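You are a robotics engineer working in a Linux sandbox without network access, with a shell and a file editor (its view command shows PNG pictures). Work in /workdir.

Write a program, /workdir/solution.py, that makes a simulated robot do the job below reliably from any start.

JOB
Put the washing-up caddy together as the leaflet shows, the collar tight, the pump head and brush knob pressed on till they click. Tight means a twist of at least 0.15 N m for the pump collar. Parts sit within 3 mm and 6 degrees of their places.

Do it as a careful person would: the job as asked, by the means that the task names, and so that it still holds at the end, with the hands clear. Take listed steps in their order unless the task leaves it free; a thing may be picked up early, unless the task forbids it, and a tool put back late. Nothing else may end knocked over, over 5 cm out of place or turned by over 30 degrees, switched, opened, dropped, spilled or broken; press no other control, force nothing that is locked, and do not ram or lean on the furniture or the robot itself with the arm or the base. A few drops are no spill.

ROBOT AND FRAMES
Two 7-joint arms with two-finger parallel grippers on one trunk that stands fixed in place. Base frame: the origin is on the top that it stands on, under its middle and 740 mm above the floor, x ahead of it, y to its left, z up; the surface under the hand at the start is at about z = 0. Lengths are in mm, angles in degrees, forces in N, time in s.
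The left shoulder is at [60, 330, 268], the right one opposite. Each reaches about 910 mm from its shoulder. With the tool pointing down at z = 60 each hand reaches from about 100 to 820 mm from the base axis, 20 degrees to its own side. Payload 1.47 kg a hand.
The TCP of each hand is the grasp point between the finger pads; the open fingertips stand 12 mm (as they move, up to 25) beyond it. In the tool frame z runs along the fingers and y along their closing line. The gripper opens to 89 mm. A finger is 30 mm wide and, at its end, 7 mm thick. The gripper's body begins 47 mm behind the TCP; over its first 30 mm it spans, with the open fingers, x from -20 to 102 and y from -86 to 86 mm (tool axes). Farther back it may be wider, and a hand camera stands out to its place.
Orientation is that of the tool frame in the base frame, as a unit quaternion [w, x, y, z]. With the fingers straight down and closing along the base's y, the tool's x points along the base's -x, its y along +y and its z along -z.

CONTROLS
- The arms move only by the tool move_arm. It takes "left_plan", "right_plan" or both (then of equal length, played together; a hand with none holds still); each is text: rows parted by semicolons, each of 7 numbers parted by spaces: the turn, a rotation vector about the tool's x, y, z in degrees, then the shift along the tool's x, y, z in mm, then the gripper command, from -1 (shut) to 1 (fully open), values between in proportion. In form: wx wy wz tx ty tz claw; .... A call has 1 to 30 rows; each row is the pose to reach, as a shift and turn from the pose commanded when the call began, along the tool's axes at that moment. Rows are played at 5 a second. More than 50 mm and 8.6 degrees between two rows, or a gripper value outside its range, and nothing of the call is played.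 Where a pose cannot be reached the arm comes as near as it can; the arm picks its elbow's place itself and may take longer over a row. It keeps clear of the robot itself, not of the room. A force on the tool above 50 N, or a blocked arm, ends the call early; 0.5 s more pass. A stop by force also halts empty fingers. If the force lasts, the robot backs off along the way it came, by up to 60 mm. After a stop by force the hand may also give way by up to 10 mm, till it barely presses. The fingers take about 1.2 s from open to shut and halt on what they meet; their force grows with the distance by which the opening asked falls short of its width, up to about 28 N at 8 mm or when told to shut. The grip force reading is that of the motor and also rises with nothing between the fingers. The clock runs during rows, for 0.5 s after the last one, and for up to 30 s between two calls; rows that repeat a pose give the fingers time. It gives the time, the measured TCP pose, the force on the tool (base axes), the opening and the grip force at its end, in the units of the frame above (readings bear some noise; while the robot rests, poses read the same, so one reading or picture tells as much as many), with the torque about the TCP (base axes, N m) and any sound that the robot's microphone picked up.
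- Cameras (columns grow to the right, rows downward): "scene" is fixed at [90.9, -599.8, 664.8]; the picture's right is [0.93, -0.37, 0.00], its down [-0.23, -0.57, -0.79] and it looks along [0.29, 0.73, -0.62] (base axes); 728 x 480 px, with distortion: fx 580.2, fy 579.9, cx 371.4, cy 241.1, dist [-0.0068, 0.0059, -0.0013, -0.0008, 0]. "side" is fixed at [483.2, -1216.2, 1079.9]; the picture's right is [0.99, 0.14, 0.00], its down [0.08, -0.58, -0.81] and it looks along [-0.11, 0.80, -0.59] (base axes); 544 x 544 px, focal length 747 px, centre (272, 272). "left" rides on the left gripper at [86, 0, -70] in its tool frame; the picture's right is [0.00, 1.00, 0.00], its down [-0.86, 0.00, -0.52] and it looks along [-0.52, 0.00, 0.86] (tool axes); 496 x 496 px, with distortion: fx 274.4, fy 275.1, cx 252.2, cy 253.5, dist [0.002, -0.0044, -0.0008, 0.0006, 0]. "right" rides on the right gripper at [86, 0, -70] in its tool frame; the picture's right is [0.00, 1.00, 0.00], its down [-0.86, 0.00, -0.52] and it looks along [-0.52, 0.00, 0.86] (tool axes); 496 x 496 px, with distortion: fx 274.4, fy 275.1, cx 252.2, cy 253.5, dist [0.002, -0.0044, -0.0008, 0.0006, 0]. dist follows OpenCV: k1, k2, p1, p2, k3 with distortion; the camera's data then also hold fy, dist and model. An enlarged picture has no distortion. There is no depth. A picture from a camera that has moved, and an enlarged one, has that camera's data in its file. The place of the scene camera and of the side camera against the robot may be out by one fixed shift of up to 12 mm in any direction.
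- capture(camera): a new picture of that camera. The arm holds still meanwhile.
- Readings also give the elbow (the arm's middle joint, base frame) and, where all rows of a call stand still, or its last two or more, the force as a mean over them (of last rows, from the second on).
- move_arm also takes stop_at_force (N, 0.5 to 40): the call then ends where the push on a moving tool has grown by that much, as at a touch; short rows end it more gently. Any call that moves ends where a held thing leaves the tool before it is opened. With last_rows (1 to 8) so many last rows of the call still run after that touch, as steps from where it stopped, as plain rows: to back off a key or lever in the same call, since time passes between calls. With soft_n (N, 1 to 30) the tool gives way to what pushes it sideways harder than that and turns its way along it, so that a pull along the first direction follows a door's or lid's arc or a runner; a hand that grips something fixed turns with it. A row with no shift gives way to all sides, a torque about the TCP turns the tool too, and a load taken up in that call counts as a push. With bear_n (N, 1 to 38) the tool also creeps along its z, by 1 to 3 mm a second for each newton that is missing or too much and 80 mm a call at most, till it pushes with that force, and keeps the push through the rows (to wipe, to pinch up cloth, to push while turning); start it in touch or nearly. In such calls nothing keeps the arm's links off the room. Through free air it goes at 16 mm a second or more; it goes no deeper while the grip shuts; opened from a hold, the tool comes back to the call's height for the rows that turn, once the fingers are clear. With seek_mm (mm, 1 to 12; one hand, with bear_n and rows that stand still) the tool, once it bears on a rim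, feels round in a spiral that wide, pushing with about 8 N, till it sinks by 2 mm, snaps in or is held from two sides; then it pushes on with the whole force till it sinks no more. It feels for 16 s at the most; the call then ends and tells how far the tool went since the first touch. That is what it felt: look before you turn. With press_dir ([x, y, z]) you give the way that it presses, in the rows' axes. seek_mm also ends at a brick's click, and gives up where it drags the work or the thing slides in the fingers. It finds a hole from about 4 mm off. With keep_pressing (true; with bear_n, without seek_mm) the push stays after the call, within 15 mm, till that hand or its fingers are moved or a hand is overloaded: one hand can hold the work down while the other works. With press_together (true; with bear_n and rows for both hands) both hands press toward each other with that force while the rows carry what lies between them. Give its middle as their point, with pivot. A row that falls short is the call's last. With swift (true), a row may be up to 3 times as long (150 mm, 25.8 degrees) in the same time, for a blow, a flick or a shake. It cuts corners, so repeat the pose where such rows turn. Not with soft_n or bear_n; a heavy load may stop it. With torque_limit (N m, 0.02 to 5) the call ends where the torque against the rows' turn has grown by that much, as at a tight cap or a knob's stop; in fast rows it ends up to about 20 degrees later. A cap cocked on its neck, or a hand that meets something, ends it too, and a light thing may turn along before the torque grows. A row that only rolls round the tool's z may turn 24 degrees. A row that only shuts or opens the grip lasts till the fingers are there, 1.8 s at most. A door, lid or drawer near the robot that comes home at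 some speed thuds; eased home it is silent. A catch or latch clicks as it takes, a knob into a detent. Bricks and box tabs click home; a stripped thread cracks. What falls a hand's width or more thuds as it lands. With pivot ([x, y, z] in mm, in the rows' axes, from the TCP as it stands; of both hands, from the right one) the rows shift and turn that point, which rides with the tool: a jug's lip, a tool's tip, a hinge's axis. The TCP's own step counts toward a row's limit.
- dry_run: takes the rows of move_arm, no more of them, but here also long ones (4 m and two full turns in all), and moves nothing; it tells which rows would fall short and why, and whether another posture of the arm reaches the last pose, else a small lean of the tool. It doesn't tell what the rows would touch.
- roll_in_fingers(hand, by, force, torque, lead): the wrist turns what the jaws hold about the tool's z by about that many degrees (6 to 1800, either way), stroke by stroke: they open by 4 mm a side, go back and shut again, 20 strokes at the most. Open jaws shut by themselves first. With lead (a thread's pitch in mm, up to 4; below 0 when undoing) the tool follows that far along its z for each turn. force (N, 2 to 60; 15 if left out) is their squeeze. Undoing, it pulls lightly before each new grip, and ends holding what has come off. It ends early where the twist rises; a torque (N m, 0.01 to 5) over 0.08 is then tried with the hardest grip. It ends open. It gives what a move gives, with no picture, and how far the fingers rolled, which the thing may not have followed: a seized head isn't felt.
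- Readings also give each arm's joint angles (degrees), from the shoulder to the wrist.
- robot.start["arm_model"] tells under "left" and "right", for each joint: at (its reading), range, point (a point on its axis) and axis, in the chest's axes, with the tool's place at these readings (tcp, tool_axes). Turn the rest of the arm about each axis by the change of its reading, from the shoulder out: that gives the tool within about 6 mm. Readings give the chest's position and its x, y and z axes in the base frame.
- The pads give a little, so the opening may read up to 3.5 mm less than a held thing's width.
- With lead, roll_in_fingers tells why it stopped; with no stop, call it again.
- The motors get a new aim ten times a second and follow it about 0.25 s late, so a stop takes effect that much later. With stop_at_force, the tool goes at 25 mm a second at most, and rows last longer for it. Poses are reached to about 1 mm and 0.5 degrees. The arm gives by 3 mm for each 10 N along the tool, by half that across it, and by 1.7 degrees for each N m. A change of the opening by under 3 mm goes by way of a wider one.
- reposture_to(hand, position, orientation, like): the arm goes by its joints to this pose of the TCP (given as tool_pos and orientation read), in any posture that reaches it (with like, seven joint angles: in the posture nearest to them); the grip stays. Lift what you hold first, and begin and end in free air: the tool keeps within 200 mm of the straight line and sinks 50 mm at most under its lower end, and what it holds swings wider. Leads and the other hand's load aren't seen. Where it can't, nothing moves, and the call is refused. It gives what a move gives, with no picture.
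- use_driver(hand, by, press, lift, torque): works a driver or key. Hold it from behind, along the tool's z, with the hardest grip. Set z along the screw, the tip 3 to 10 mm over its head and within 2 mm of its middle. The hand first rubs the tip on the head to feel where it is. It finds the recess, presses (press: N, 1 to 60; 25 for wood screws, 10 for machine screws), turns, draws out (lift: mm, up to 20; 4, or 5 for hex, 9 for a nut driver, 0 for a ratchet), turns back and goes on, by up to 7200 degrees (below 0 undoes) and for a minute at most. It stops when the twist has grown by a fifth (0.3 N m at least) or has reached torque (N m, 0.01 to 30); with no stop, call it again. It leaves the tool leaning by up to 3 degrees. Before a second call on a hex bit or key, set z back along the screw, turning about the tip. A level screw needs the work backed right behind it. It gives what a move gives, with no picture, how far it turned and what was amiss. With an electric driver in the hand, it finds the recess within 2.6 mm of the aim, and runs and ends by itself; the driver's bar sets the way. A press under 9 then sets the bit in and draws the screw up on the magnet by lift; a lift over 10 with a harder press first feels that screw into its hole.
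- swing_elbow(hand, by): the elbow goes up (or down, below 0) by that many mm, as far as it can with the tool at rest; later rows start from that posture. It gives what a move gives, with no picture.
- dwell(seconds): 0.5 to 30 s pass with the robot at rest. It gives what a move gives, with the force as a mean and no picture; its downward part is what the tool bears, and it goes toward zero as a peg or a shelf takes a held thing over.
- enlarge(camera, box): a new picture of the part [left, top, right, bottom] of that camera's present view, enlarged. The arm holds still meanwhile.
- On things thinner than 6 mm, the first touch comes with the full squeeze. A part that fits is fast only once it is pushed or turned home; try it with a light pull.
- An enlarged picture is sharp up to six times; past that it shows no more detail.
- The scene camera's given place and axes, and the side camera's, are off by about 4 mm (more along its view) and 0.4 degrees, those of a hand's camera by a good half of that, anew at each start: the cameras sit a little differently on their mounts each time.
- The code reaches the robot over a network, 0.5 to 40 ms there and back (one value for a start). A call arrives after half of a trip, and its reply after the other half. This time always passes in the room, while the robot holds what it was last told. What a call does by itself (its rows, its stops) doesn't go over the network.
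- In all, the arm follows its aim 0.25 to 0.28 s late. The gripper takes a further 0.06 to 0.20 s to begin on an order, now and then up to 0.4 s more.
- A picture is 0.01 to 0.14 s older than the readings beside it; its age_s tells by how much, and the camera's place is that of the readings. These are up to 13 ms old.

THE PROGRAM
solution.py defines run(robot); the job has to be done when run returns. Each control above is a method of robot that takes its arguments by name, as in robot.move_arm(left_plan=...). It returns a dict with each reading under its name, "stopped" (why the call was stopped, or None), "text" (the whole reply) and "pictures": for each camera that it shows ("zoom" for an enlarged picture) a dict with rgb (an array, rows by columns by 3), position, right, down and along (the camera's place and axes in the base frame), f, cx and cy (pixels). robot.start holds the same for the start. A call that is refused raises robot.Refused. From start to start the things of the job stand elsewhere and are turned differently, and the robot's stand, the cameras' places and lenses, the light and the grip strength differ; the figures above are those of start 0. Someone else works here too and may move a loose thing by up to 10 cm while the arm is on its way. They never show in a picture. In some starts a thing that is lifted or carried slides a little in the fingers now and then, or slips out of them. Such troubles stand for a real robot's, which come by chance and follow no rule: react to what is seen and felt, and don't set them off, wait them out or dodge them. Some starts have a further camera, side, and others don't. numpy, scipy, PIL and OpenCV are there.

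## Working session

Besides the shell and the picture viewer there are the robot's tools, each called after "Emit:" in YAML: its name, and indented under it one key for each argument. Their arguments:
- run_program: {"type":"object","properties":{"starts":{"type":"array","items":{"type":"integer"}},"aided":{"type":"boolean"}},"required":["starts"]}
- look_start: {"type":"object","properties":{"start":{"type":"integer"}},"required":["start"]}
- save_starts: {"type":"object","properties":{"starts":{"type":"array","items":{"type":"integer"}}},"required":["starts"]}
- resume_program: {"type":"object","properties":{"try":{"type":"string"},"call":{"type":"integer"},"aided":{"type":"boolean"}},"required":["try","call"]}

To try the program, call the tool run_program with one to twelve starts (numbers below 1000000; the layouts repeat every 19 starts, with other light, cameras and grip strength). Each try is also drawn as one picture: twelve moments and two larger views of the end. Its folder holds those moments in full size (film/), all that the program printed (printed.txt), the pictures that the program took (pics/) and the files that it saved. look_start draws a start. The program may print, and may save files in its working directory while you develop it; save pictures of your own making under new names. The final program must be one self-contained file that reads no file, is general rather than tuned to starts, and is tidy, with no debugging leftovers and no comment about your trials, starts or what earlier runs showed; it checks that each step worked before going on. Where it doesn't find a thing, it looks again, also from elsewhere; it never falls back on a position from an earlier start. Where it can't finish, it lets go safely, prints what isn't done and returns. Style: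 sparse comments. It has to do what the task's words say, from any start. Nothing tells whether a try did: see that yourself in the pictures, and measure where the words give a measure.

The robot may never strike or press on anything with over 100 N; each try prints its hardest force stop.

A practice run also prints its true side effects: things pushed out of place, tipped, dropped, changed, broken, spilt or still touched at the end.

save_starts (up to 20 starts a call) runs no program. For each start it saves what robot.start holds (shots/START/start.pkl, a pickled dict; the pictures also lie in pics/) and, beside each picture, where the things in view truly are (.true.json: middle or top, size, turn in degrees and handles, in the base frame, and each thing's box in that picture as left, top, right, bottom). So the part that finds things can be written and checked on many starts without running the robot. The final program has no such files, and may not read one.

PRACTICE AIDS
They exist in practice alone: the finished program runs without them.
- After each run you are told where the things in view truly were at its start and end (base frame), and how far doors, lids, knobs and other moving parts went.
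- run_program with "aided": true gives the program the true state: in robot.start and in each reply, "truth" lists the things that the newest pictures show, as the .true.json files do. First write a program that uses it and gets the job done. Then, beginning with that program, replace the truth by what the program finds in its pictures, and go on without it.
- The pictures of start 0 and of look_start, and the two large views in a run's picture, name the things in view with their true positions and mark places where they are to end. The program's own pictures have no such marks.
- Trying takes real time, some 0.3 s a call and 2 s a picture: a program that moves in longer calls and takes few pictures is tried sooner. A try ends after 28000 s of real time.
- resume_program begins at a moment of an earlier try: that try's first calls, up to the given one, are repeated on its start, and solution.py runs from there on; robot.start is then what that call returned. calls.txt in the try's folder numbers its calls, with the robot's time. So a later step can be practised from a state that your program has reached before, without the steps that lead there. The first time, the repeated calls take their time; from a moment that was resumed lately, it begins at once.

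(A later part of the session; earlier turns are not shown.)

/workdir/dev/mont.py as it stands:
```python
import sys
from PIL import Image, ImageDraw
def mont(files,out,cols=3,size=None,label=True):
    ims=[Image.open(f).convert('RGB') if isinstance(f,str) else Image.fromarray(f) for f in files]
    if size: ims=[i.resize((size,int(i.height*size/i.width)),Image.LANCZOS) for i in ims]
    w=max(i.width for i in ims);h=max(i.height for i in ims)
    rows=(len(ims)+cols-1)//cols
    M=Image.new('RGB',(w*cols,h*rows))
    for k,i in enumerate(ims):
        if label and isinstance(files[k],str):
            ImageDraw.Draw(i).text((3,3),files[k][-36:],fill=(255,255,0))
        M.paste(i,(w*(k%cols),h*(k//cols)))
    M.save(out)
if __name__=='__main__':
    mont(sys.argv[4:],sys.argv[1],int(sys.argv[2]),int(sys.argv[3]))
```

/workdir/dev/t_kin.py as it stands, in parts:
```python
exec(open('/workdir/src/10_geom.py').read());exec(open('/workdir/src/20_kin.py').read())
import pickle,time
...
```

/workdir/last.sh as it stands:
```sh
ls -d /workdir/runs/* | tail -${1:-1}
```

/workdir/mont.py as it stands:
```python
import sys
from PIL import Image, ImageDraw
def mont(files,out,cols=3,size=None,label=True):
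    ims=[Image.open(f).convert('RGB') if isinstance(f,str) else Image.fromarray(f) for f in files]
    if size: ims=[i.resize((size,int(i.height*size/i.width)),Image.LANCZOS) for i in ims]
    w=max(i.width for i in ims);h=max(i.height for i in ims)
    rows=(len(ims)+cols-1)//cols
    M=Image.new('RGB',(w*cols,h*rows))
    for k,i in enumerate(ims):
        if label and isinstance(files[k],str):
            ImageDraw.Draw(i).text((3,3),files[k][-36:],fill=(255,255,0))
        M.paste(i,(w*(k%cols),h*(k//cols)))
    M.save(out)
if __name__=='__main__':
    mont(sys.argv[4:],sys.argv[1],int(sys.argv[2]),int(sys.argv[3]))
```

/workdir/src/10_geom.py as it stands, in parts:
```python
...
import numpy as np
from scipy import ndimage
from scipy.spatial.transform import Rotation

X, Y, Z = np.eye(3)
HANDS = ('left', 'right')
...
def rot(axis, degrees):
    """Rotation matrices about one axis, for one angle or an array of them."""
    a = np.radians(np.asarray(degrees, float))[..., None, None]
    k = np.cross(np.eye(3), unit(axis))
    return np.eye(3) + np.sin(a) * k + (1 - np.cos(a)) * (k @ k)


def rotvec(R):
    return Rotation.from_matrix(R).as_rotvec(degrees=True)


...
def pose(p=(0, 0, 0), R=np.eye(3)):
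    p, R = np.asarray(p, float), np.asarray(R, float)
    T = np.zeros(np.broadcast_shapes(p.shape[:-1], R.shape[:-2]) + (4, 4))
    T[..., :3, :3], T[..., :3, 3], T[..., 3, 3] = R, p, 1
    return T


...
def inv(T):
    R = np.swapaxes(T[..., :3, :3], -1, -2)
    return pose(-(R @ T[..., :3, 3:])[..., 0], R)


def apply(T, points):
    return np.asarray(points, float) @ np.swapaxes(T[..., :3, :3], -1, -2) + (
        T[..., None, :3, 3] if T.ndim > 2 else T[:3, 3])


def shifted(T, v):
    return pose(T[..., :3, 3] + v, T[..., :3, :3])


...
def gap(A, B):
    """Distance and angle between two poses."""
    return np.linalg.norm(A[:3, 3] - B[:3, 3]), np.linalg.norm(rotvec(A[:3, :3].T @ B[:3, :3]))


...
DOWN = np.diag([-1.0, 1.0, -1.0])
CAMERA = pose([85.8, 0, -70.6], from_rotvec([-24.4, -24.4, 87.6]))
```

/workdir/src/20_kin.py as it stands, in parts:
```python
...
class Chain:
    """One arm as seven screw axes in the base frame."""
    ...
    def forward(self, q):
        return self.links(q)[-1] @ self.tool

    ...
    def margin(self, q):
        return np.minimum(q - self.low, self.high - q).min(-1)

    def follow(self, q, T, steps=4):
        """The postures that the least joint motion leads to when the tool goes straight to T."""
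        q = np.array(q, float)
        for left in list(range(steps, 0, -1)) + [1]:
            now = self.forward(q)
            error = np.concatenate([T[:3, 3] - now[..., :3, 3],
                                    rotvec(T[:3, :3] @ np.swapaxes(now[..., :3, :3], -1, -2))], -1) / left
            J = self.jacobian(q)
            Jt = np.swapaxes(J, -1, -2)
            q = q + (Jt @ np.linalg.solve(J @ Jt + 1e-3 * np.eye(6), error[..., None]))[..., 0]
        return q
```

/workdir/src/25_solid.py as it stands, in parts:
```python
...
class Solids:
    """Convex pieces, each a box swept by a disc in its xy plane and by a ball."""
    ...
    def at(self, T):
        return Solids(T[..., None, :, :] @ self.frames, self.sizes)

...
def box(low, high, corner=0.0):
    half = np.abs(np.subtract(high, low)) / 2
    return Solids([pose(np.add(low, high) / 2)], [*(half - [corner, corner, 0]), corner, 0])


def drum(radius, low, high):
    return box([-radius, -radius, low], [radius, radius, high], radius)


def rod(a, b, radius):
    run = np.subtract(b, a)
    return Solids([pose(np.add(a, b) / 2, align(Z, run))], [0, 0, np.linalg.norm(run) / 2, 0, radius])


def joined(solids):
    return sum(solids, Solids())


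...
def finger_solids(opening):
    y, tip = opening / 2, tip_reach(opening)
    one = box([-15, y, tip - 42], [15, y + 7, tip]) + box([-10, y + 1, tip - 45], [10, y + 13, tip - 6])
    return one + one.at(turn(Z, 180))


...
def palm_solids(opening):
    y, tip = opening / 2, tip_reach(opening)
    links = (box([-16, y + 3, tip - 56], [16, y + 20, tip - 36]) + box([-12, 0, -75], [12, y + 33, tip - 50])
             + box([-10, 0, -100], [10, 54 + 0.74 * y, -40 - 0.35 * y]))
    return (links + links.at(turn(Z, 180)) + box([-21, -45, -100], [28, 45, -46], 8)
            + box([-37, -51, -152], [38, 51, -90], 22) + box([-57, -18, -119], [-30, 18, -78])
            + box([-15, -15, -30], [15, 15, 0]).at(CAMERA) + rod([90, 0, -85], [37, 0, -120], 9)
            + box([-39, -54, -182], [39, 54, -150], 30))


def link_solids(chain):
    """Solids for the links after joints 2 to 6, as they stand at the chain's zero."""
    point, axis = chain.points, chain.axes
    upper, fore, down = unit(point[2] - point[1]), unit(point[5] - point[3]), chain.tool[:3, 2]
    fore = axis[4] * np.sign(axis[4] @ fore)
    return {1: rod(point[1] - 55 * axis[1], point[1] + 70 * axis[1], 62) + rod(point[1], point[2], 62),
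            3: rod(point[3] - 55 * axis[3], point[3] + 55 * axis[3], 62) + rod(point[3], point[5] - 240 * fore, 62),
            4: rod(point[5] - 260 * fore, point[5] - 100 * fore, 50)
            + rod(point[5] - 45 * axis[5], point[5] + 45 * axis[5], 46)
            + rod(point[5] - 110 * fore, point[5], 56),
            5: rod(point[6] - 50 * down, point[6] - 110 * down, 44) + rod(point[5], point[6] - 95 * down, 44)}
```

View /workdir/v/a.png

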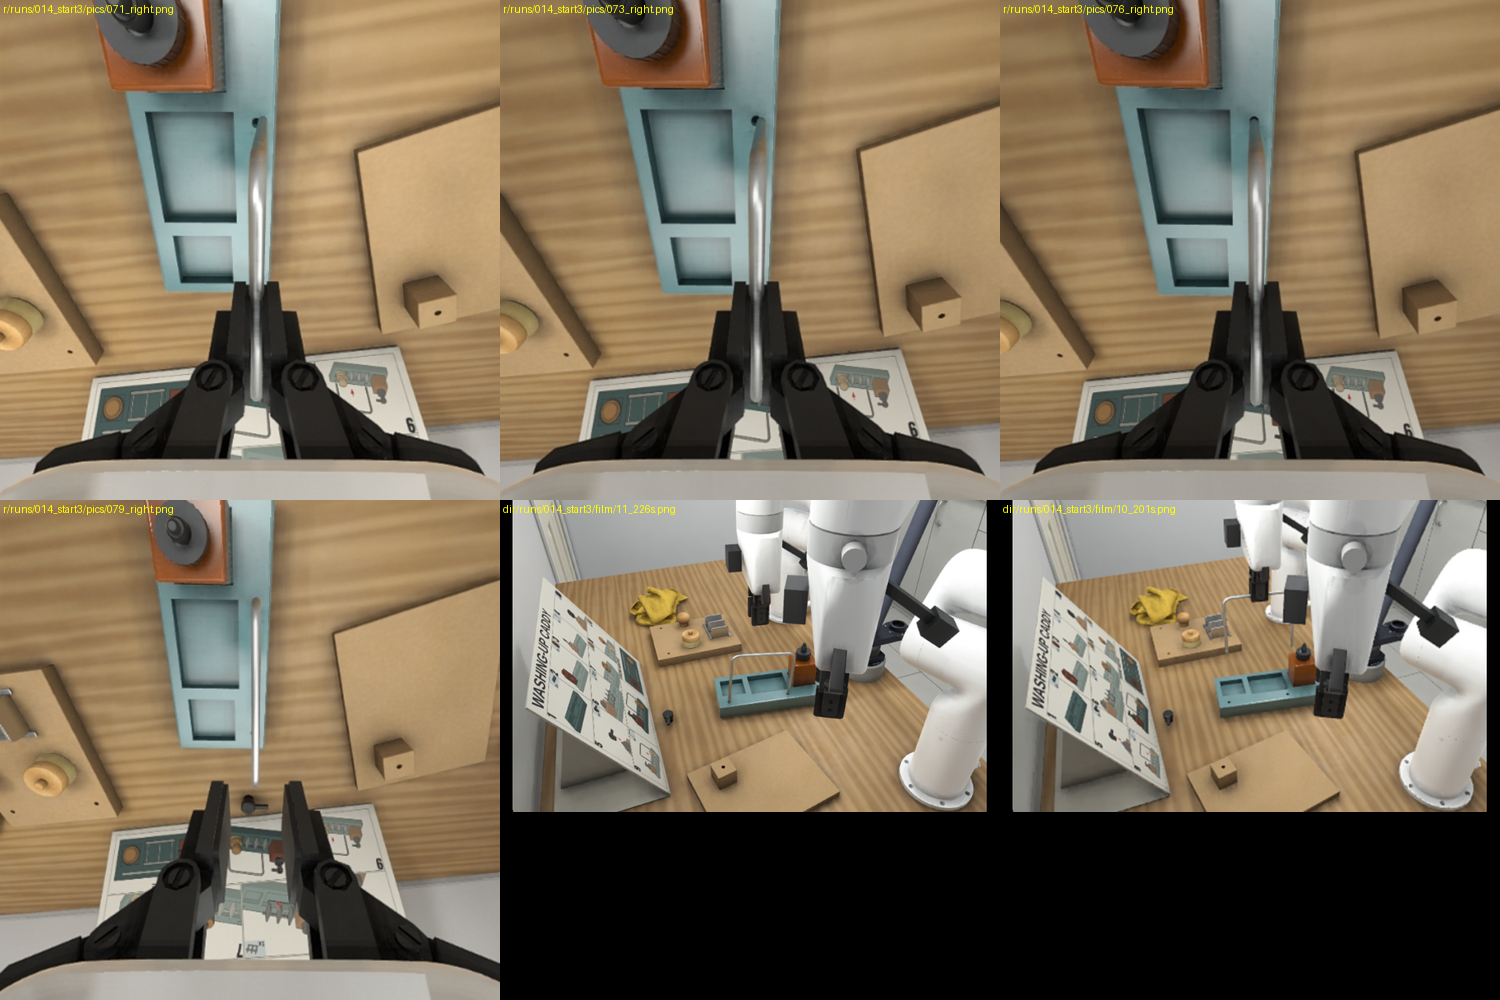

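```bash
cd /workdir; python3 - <<'E'
s=open('/workdir/src/25_solid.py').read()
s=s.replace("box([-12, 0, -75], [12, y + 33, tip - 50])","box([-14, y - 2, -75], [14, y + 33, tip - 50])")
s=s.replace("box([-10, 0, -100], [10, 54 + 0.74 * y, -40 - 0.35 * y])","box([-10, 30, -100], [10, 54 + 0.74 * y, -40 - 0.35 * y])")
i=s.index("def link_solids")
s=s[:i]+'''def hand_solids(opening):
    return finger_solids(round(opening)) + palm_solids(round(opening))


def link_solids(chain):
    """Solids for the links that follow some of the joints, as they stand at the chain's zero."""
    point, axis = chain.points, chain.axes
    fore, down = axis[4] * np.sign(axis[4] @ (point[5] - point[3])), chain.tool[:3, 2]
    return {1: rod(point[1] - 60 * axis[1], point[1] + 60 * axis[1], 60) + rod(point[1], point[2], 62),
            3: rod(point[3] - 55 * axis[3], point[3] + 55 * axis[3], 62) + rod(point[3], point[5] - 240 * fore, 60),
            4: rod(point[5] - 260 * fore, point[5] - 150 * fore, 48)
            + rod(point[5] - 150 * fore - 15 * axis[5], point[5] - 55 * axis[5], 46)
            + rod(point[5] - 55 * axis[5], point[5] + 10 * axis[5], 44),
            5: rod(point[6] - 65 * down, point[6] - 110 * down, 42) + rod(point[5], point[6] - 90 * down, 42)}
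'''
open('/workdir/src/25_solid.py','w').write(s)
s=open('/workdir/src/20_kin.py').read()
s=s.replace('''            error = np.concatenate([T[:3, 3] - now[..., :3, 3],
                                    rotvec(T[:3, :3] @ np.swapaxes(now[..., :3, :3], -1, -2))], -1) / left''','''            error = np.concatenate([(T - now)[..., :3, 3], rotvec((T @ inv(now))[..., :3, :3])], -1) / left''')
open('/workdir/src/20_kin.py','w').write(s)
s=open('/workdir/src/10_geom.py').read()
s=s.replace("from scipy import ndimage\n","from scipy import ndimage\nfrom scipy.sparse.csgraph import dijkstra\n")
open('/workdir/src/10_geom.py','w').write(s)
E
cat > src/60_arm.py <<'E'


# ---------------------------------------------------------------- arms

MARGIN = 14.0
JOINT_EFFORT = np.array([1, 1, 1, 1, 0.7, 0.7, 0.4])
JOINT_REACH = np.radians([650, 650, 450, 550, 300, 300, 140])


class Trouble(Exception):
    """A step that did not work; the part is looked for and taken up anew."""


class Arm:
    def __init__(self, rig, hand):
        self.rig, self.hand = rig, hand
        start = rig.reading
        self.chain = Chain(start['arm_model'][hand], pose(start['chest position'], np.transpose(start['chest axes'])))
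        self.links = link_solids(self.chain)
        self.column = (drum(64, 0, 14) + drum(50, 0, 300)).at(pose(self.chain.shoulder * [1, 1, 0]))
        self.side = np.sign(self.chain.shoulder[1])
        self.asked = self.width
        self.part = self.grasp = None
        self.mount, self.offset = np.eye(4), np.zeros(3)
        postures = self.chain.postures(pose([300, 500 * self.side, 340], rot(Z, -60) @ DOWN))
        self.home = postures[np.argmin(self.strain(postures))]

    def read(self, name):
        return np.array(self.rig.reading[f'{self.hand}_{name}'], float)

    @property
    def tool(self):
        return pose(self.read('tool_pos'), Rotation.from_quat(np.roll(self.read('orientation'), -1)).as_matrix())

    @property
    def joints(self):
        return self.read('joint angles')

    @property
    def width(self):
        return float(self.read('width'))

    @property
    def other(self):
        return next(arm for arm in self.rig.arms if arm is not self)

    def load(self):
        """The hand with what it holds, in the tool frame."""
        return hand_solids(self.width) + (self.part.solids.at(self.grasp) if self.part else Solids())

    def body(self, q=None, load=None):
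        links = self.chain.links(self.joints if q is None else q)
        hand = (self.load() if load is None else load).at(links[6] @ self.chain.tool)
        return hand + joined(solids.at(links[i]) for i, solids in self.links.items())

    def clearance(self, q, obstacles, load=None):
        """How far the arm keeps from the obstacles; from itself, any gap counts as ample."""
        load = self.load() if load is None else load
        links = self.chain.links(q)
        tool = links[6] @ self.chain.tool
        own = [load.at(inv(links[i]) @ tool).clearance(self.links[i], 1) for i in (1, 3, 4)]
        wrist = self.links[4].at(links[4]) + self.links[5].at(links[5])
        own.append(wrist.at(inv(links[1])).clearance(self.links[1], 1))
        free = np.minimum(self.body(q, load).clearance(obstacles), (load.at(tool) + wrist).clearance(self.column))
        return np.where(np.min(own, 0) > 0, free, -1)

    def strain(self, q):
        """How awkward postures are: near a joint's end, twisted, or with the elbow low."""
        elbow = apply(self.chain.links(q)[2], [self.chain.elbow])[..., 0, :]
        return (3 * np.maximum(25 - self.chain.margin(q), 0) + 0.25 * np.abs(q[..., 2]) + 0.1 * np.abs(q[..., 4])
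                + 0.2 * (565 - elbow[..., 2]) + 0.3 * np.maximum(np.abs(q[..., 0]) - 90, 0))

    def effort(self, q):
        return np.linalg.norm((q - self.joints) * JOINT_EFFORT, axis=-1)

    def posture(self, T, obstacles, load=None, margin=MARGIN, then=()):
        """The easiest free posture for T, from which the tool can go straight on to other poses; and its cost."""
        postures = self.chain.postures(T)
        postures = postures[self.chain.margin(postures) > 6]
        if not len(postures):
            return None, np.inf
        cost = self.strain(postures) + 0.25 * self.effort(postures)
        order = np.argsort(cost)
        for some in (order[:4], order[4::4]):
            if len(some):
                good = self.clearance(postures[some], obstacles, load) >= margin
                for further in then:
                    q = self.chain.follow(postures[some], further)
                    good &= (self.chain.margin(q) > 5) & (np.abs(q - postures[some]).max(1) < 50)
                    good &= self.clearance(q, obstacles, Solids()) >= MARGIN
                if good.any():
                    return postures[some[good][0]], cost[some[good][0]]
        return None, np.inf

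    def route(self, goal, obstacles):
        """Postures to go through, in straight lines of the joints, on a short free way to the goal."""
        ends = np.array([self.joints, goal])
        room = np.minimum(self.clearance(ends, obstacles) - 1.5, MARGIN)
        tools = self.chain.forward(ends)
        lifts = [[up * Z - back * T[:3, 2] for T in tools]
                 for up, back in ((25, 0), (50, 0), (85, 0), (130, 0), (200, 0), (300, 0), (0, 50), (60, 110))]
        lifted = self.chain.follow(np.tile(ends, (len(lifts), 1)), shifted(tools, np.array(lifts)).reshape(-1, 4, 4))
        known = np.vstack([lifted, self.home])
        random = np.random.default_rng(0)
        blends = random.uniform(size=(60, 7))
        extra = random.choice(known, 60) * blends + random.choice(known, 60) * (1 - blends)
        extra = np.vstack([known, extra + random.normal(0, 12, extra.shape)])
        extra = extra[(self.chain.margin(extra) > 4) & (self.clearance(extra, obstacles) >= MARGIN)]
        nodes = np.vstack([ends, extra])
        cost = np.linalg.norm((nodes[:, None] - nodes) * JOINT_EFFORT, axis=2) + 6
        checked = set()
        for _ in range(250):
            length, before = dijkstra(cost, indices=1, return_predecessors=True)
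            if length[0] > 1e5:
                break
            way = [0]
            while way[-1] != 1:
                way.append(before[way[-1]])
            for i, j in set(zip(way, way[1:])) - checked:
                travel = np.abs(nodes[j] - nodes[i]) @ JOINT_REACH
                share = np.linspace(0, 1, int(travel / 18) + 2)
                needed = np.minimum(room[0] + 0.1 * travel * share if i == 0 else MARGIN,
                                    room[1] + 0.1 * travel * (1 - share) if j == 1 else MARGIN)
                q = nodes[i] + share[:, None] * (nodes[j] - nodes[i])
                if (self.clearance(q, obstacles) < np.minimum(needed, MARGIN)).any():
                    cost[i, j] = cost[j, i] = 1e6
                    break
                checked.add((i, j))
            else:
                return nodes[way]
        return None

    def travel(self, goal, T=None):
        """Go to a posture, ending exactly at T if that is given. Tells whether it got there."""
        way = self.route(goal, self.rig.obstacles(self))
        if way is None:
            return False
        stops = [a + share * (b - a) for a, b in zip(way, way[1:])
                 for share in np.linspace(0, 1, int(np.max(np.abs(b - a) * JOINT_EFFORT) / 45) + 2)[1:]]
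        for q in stops:
            pose_there = T if q is stops[-1] and T is not None else self.chain.forward(q)
            try:
                reply = self.call('reposture_to', hand=self.hand, position=pose_there[:3, 3].tolist(), like=q.tolist(),
                                  orientation=np.roll(Rotation.from_matrix(pose_there[:3, :3]).as_quat(), 1).tolist())
            except self.rig.robot.Refused as refusal:
                note('refused', self.hand, q.round(), refusal)
                return False
            if reply['stopped']:
                raise Trouble(f'the {self.hand} arm was stopped on its way: {reply["stopped"]}')
            if np.abs(self.joints - q).max() > 20:
                note('posture', self.hand, q.round(), self.joints)
                return False
        return True

    def park(self):
        if self.effort(self.home) > 12 and not self.travel(self.home):
            raise Trouble(f'the {self.hand} arm finds no way back')

    def call(self, control, **arguments):
        reply = self.rig.call(control, **arguments)
        if self.part and self.asked == 0 and self.width < self.part.held_width - self.part.slack:
            part, self.part = self.part, None
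            part.pose, part.sure = self.tool @ self.grasp, False
            raise Trouble(f'the {part.name} slipped out of the fingers')
        return reply

    def play(self, rows, **options):
        claw = np.clip(self.asked / 44.5 - 1, -1, 1)
        plan = '; '.join(' '.join(f'{x:.3f}' for x in (*row, claw)) for row in rows)
        return self.call('move_arm', **{f'{self.hand}_plan': plan}, **options)

    def move(self, T, step=15.0, **options):
        """Go straight to T in rows of that length."""
        change = inv(self.tool) @ T
        whole = np.concatenate([rotvec(change[:3, :3]), change[:3, 3]])
        count = int(max(np.linalg.norm(whole[3:]) / step, np.linalg.norm(whole[:3]) / min(step / 2, 8))) + 1
        return self.play(np.linspace(0, whole, min(count, 30) + 1)[1:], **options)

    def settle(self, T, within=0.4):
        for _ in range(4):
            off, turned = gap(self.tool, T)
            if off < within and turned < within / 2:
                break
            self.move(T, 4)

    def grip(self, opening):
        self.asked = opening
        self.play([np.zeros(6)])

    def picture(self, centre=None, size=None):
        """An undistorted picture of a region of that size, or of the whole view."""
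        lens = self.rig.robot.start['pictures'][self.hand]
        corner = np.array(lens['rgb'].shape[1::-1])
        low, high = 0 * corner, corner
        if centre is not None:
            seen = apply(inv(self.tool @ CAMERA), centre)
            scale = lens['f'] / max(seen[2], 1)
            half = np.clip(size / 2 * scale, corner.min() / 12, corner.min() / 2)
            middle = np.clip(seen[:2] * scale + [lens['cx'], lens['cy']], half, corner - half)
            low, high = middle - half, middle + half
        reply = self.rig.call('enlarge', camera=self.hand, box=[int(round(x)) for x in (*low, *high)])
        return View(reply['pictures']['zoom'], self)
E
cat > dev/e6.py <<'E'
import pickle
np.set_printoptions(precision=2,suppress=True,linewidth=150)
note=print
class View:
    def __init__(s,pic,arm):
        s.d=dict(pic=pic,hand=arm.hand,reading={k:v for k,v in arm.rig.reading.items() if k not in('pictures',)})
        LOG.append(s.d)
LOG=[]
class Rig:
    def __init__(s,robot):
        s.robot=robot;s.reading=robot.start;s.arms=[Arm(s,h) for h in HANDS]
    def call(s,c,**k):
        r=getattr(s.robot,c)(**k)
        if 'left_tool_pos' in r: s.reading=r
        return r
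    def obstacles(s,arm):
        return box([-200,-900,-100],[900,900,170])+box([420,-900,0],[900,900,280])+box([630,-900,0],[900,900,900])+rod([0,0,0],[-110,0,900],25)+arm.other.body()+arm.other.column
def run(robot):
    rig=Rig(robot)
    for a in rig.arms:
        T=a.tool;a.move(shifted(T,Z*max(0,370-T[2,3])),30)
    for a in rig.arms: a.park()
    for a in rig.arms:
        for (x,y,z,yaw),targets in (((340,480,390,-60),(400,200,0)),((270,230,390,0),(430,220,0)),((330,20,390,35),(400,200,-20))):
            T=pose([x,y*a.side,z],rot(Z,yaw*a.side)@DOWN)
            q,c=a.posture(T,rig.obstacles(a));print(a.hand,q,c,a.travel(q,T),a.joints-q)
            a.picture()
            for ty in targets[:2] if y!=20 else targets[1:]: a.picture([320,ty*a.side,0],480)
        a.park()
    pickle.dump((LOG,{k:v for k,v in robot.start.items()}),open('log.pkl','wb'))
E
cat src/10* src/20* src/25* src/60* dev/e6.py > solution.py
```

```text
(no output)
```

Emit:
run_program:
  starts: [16]
  aided: true

```text
start 16: the program ran to its end; ended at 45 s after 40 calls; force stops 0; side effects: none; picture: runs/015_start16/film.png
truly, at the start (base frame, mm): caddy base middle [347.0, 91.0, 18.0], turned 14.0 degrees; square soap bottle middle [156.0, 408.0, 26.0], turned -11.0 degrees; soap pump middle [410.0, 330.0, 74.0], turned -90.0 degrees; sponge grate middle [255.0, -102.0, 40.0], turned -96.0 degrees; brush head middle [339.0, -71.0, 44.0], turned -96.0 degrees; cloth rail middle [399.0, -117.0, 67.0], turned -6.0 degrees; pump collar middle [335.0, 247.0, 9.0], turned -74.0 degrees; pump head middle [336.0, 402.0, 26.0], turned -90.0 degrees; brush knob middle [334.0, -178.0, 43.0], turned 15.0 degrees; red baby t-shirt middle [423.0, 617.0, 20.0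], its own corners (two of the hem, then the upper outer ends) [[379.0, 638.0, 1.0], [411.0, 634.0, 2.0], [361.0, 647.0, 3.0], [453.0, 563.0, 1.0]], the middle of its top edge [430.0, 686.0, 2.0], 28% lying open; rail packing middle [319.0, -109.0, 12.0], turned -96.0 degrees; leaflet middle [596.0, 97.0, 133.0], turned -88.0 degrees; pump packing middle [355.0, 370.0, 24.0], turned -90.0 degrees; yellow baby t-shirt middle [423.0, -329.0, 23.0], its own corners (two of the hem, then the upper outer ends) [[479.0, -378.0, 35.0], [327.0, -380.0, 2.0], [409.0, -234.0, 1.0], [498.0, -361.0, 27.0]], the middle of its top edge [489.0, -375.0, 2.0], 25% lying open
truly, at the end (base frame, mm): caddy base middle [347.0, 91.0, 18.0], turned 14.0 degrees; square soap bottle middle [156.0, 408.0, 26.0], turned -11.0 degrees; soap pump middle [410.0, 330.0, 74.0], turned -90.0 degrees; sponge grate middle [255.0, -102.0, 40.0], turned -96.0 degrees; brush head middle [339.0, -71.0, 44.0], turned -96.0 degrees; cloth rail middle [399.0, -117.0, 67.0], turned -6.0 degrees; pump collar middle [335.0, 247.0, 9.0], turned -74.0 degrees; pump head middle [336.0, 402.0, 26.0], turned -90.0 degrees; brush knob middle [334.0, -178.0, 43.0], turned 15.0 degrees; pump packing middle [355.0, 370.0, 24.0], turned -90.0 degrees; red baby t-shirt middle [423.0, 617.0, 20.0], its own corners (two of the hem, then the upper outer ends) [[379.0, 638.0, 1.0], [411.0, 634.0, 2.0], [361.0, 647.0, 3.0], [453.0, 563.0, 1.0]], the middle of its top edge [430.0, 686.0, 2.0], 28% lying open; yellow baby t-shirt middle [423.0, -329.0, 23.0], its own corners (two of the hem, then the upper outer ends) [[479.0, -378.0, 35.0], [327.0, -380.0, 2.0], [409.0, -234.0, 1.0], [498.0, -361.0, 27.0]], the middle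 of its top edge [489.0, -375.0, 2.0], 25% lying open
left [-27.69 -29.42  -0.31 117.7   -0.16  91.72  92.  ] 7.224247759159653 True [-1.81 -0.18  1.41  0.1   0.46 -0.02 -0.7 ]
left [  37.    -45.72   -6.16  127.07   -4.46   98.46 -148.  ] 42.60311860478029 True [ 1.3  -0.28 -0.44  0.13 -0.64  0.04  0.9 ]
left [ 37.18 -12.05  10.1  102.88   2.1   88.99 -98.  ] 15.114122660060477 True [-0.38  0.05  0.4  -0.08  0.    0.11  0.1 ]
right [-27.74 -29.46  -0.32 117.73  -0.15  91.73  92.  ] 27.84773745926463 True [-0.56 -0.04  0.52  0.07  0.05 -0.13 -0.2 ]
right [  36.9   -45.76   -6.11  127.09   -4.41   98.48 -148.  ] 42.44431739900691 True [ 1.5  -0.14 -0.79  0.01 -0.59  0.12  0.7 ]
right [ 36.91 -12.1   10.32 102.91   2.16  89.   -98.  ] 15.184029502199563 True [-0.01 -0.   -0.12  0.09  0.04  0.1  -0.1 ]
```

```bash
cd /workdir; R=$(./last.sh); python3 mont.py v/a.png 6 320 $R/pics/*zoom.png
```

```text
(no output)
```

View /workdir/v/a.png

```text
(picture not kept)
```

```bash
cd /workdir; python3 - <<'E'
s=open('/workdir/src/60_arm.py').read()
s=s.replace("rot(Z, -60) @ DOWN))","rot(Z, -60 * self.side) @ DOWN))").replace("[300, 500 * self.side, 340]","[320, 500 * self.side, 380]")
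i=s.index("    def picture(")
s=s[:i]+'''    def enlarge(self, low, high):
        reply = self.rig.call('enlarge', camera=self.hand, box=[int(round(x)) for x in (*low, *high)])
        return View(reply['pictures']['zoom'], self)

    def picture(self, centre, size):
        """A picture of a region of that size."""
        seen = apply(inv(self.tool @ CAMERA), centre)
        scale = self.lens['f'] / max(seen[2], 1)
        half = np.clip(size / 2 * scale, self.pixels / 12, self.pixels / 2)
        middle = np.clip(seen[:2] * scale + [self.lens['cx'], self.lens['cy']], half, self.pixels - half)
        return self.enlarge(middle - half, middle + half)

    def panorama(self):
        """Two pictures that cover the view down to the fingers."""
        return [self.enlarge(self.pixels * np.array([left, 0]), self.pixels * np.array([left + 0.6, 0.6]))
                for left in (0, 0.4)]
'''
s=s.replace("        self.mount, self.offset =","        self.lens = start['pictures'][hand]\n        self.pixels = len(self.lens['rgb'])\n        self.mount, self.offset =")
open('/workdir/src/60_arm.py','w').write(s)
s=open('/workdir/dev/e6.py').read()
i=s.index("    for a in rig.arms:\n        for (x")
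s=s[:i]+'''    for a in rig.arms:
        a.panorama()
        for x,y,z,yaw in ((290,260,390,-10),(360,20,390,20)):
            T=pose([x,y*a.side,z],rot(Z,yaw*a.side)@DOWN)
            q,c=a.posture(T,rig.obstacles(a))
            if not a.travel(q,T): print('no way')
            a.panorama()
        a.park()
    pickle.dump((LOG,{k:v for k,v in robot.start.items()}),open('log.pkl','wb'))
'''
open('/workdir/dev/e6.py','w').write(s)
import pickle
d=pickle.load(open('/workdir/shots/12/start.pkl','rb'));print(d['arm_model']['right']['axis'],d['arm_model']['right']['point'])
E
cat src/10* src/20* src/25* src/60* dev/e6.py > solution.py
```

```text
[[0.0, 0.0, 1.0], [0.9818, 0.1898, 0.0], [-0.0588, 0.3042, 0.9508], [0.3886, 0.8843, -0.2589], [0.8359, -0.4565, -0.3048], [0.4795, 0.8775, 0.0008], [0.0012, 0.0002, -1.0]] [[60.0, -330.0, 0.0], [60.0, -330.0, 0.0], [42.8, -240.9, 278.6], [91.0, -259.5, 287.6], [407.4, -408.2, 254.2], [407.4, -408.2, 254.2], [474.2, -444.7, 157.3]]
```

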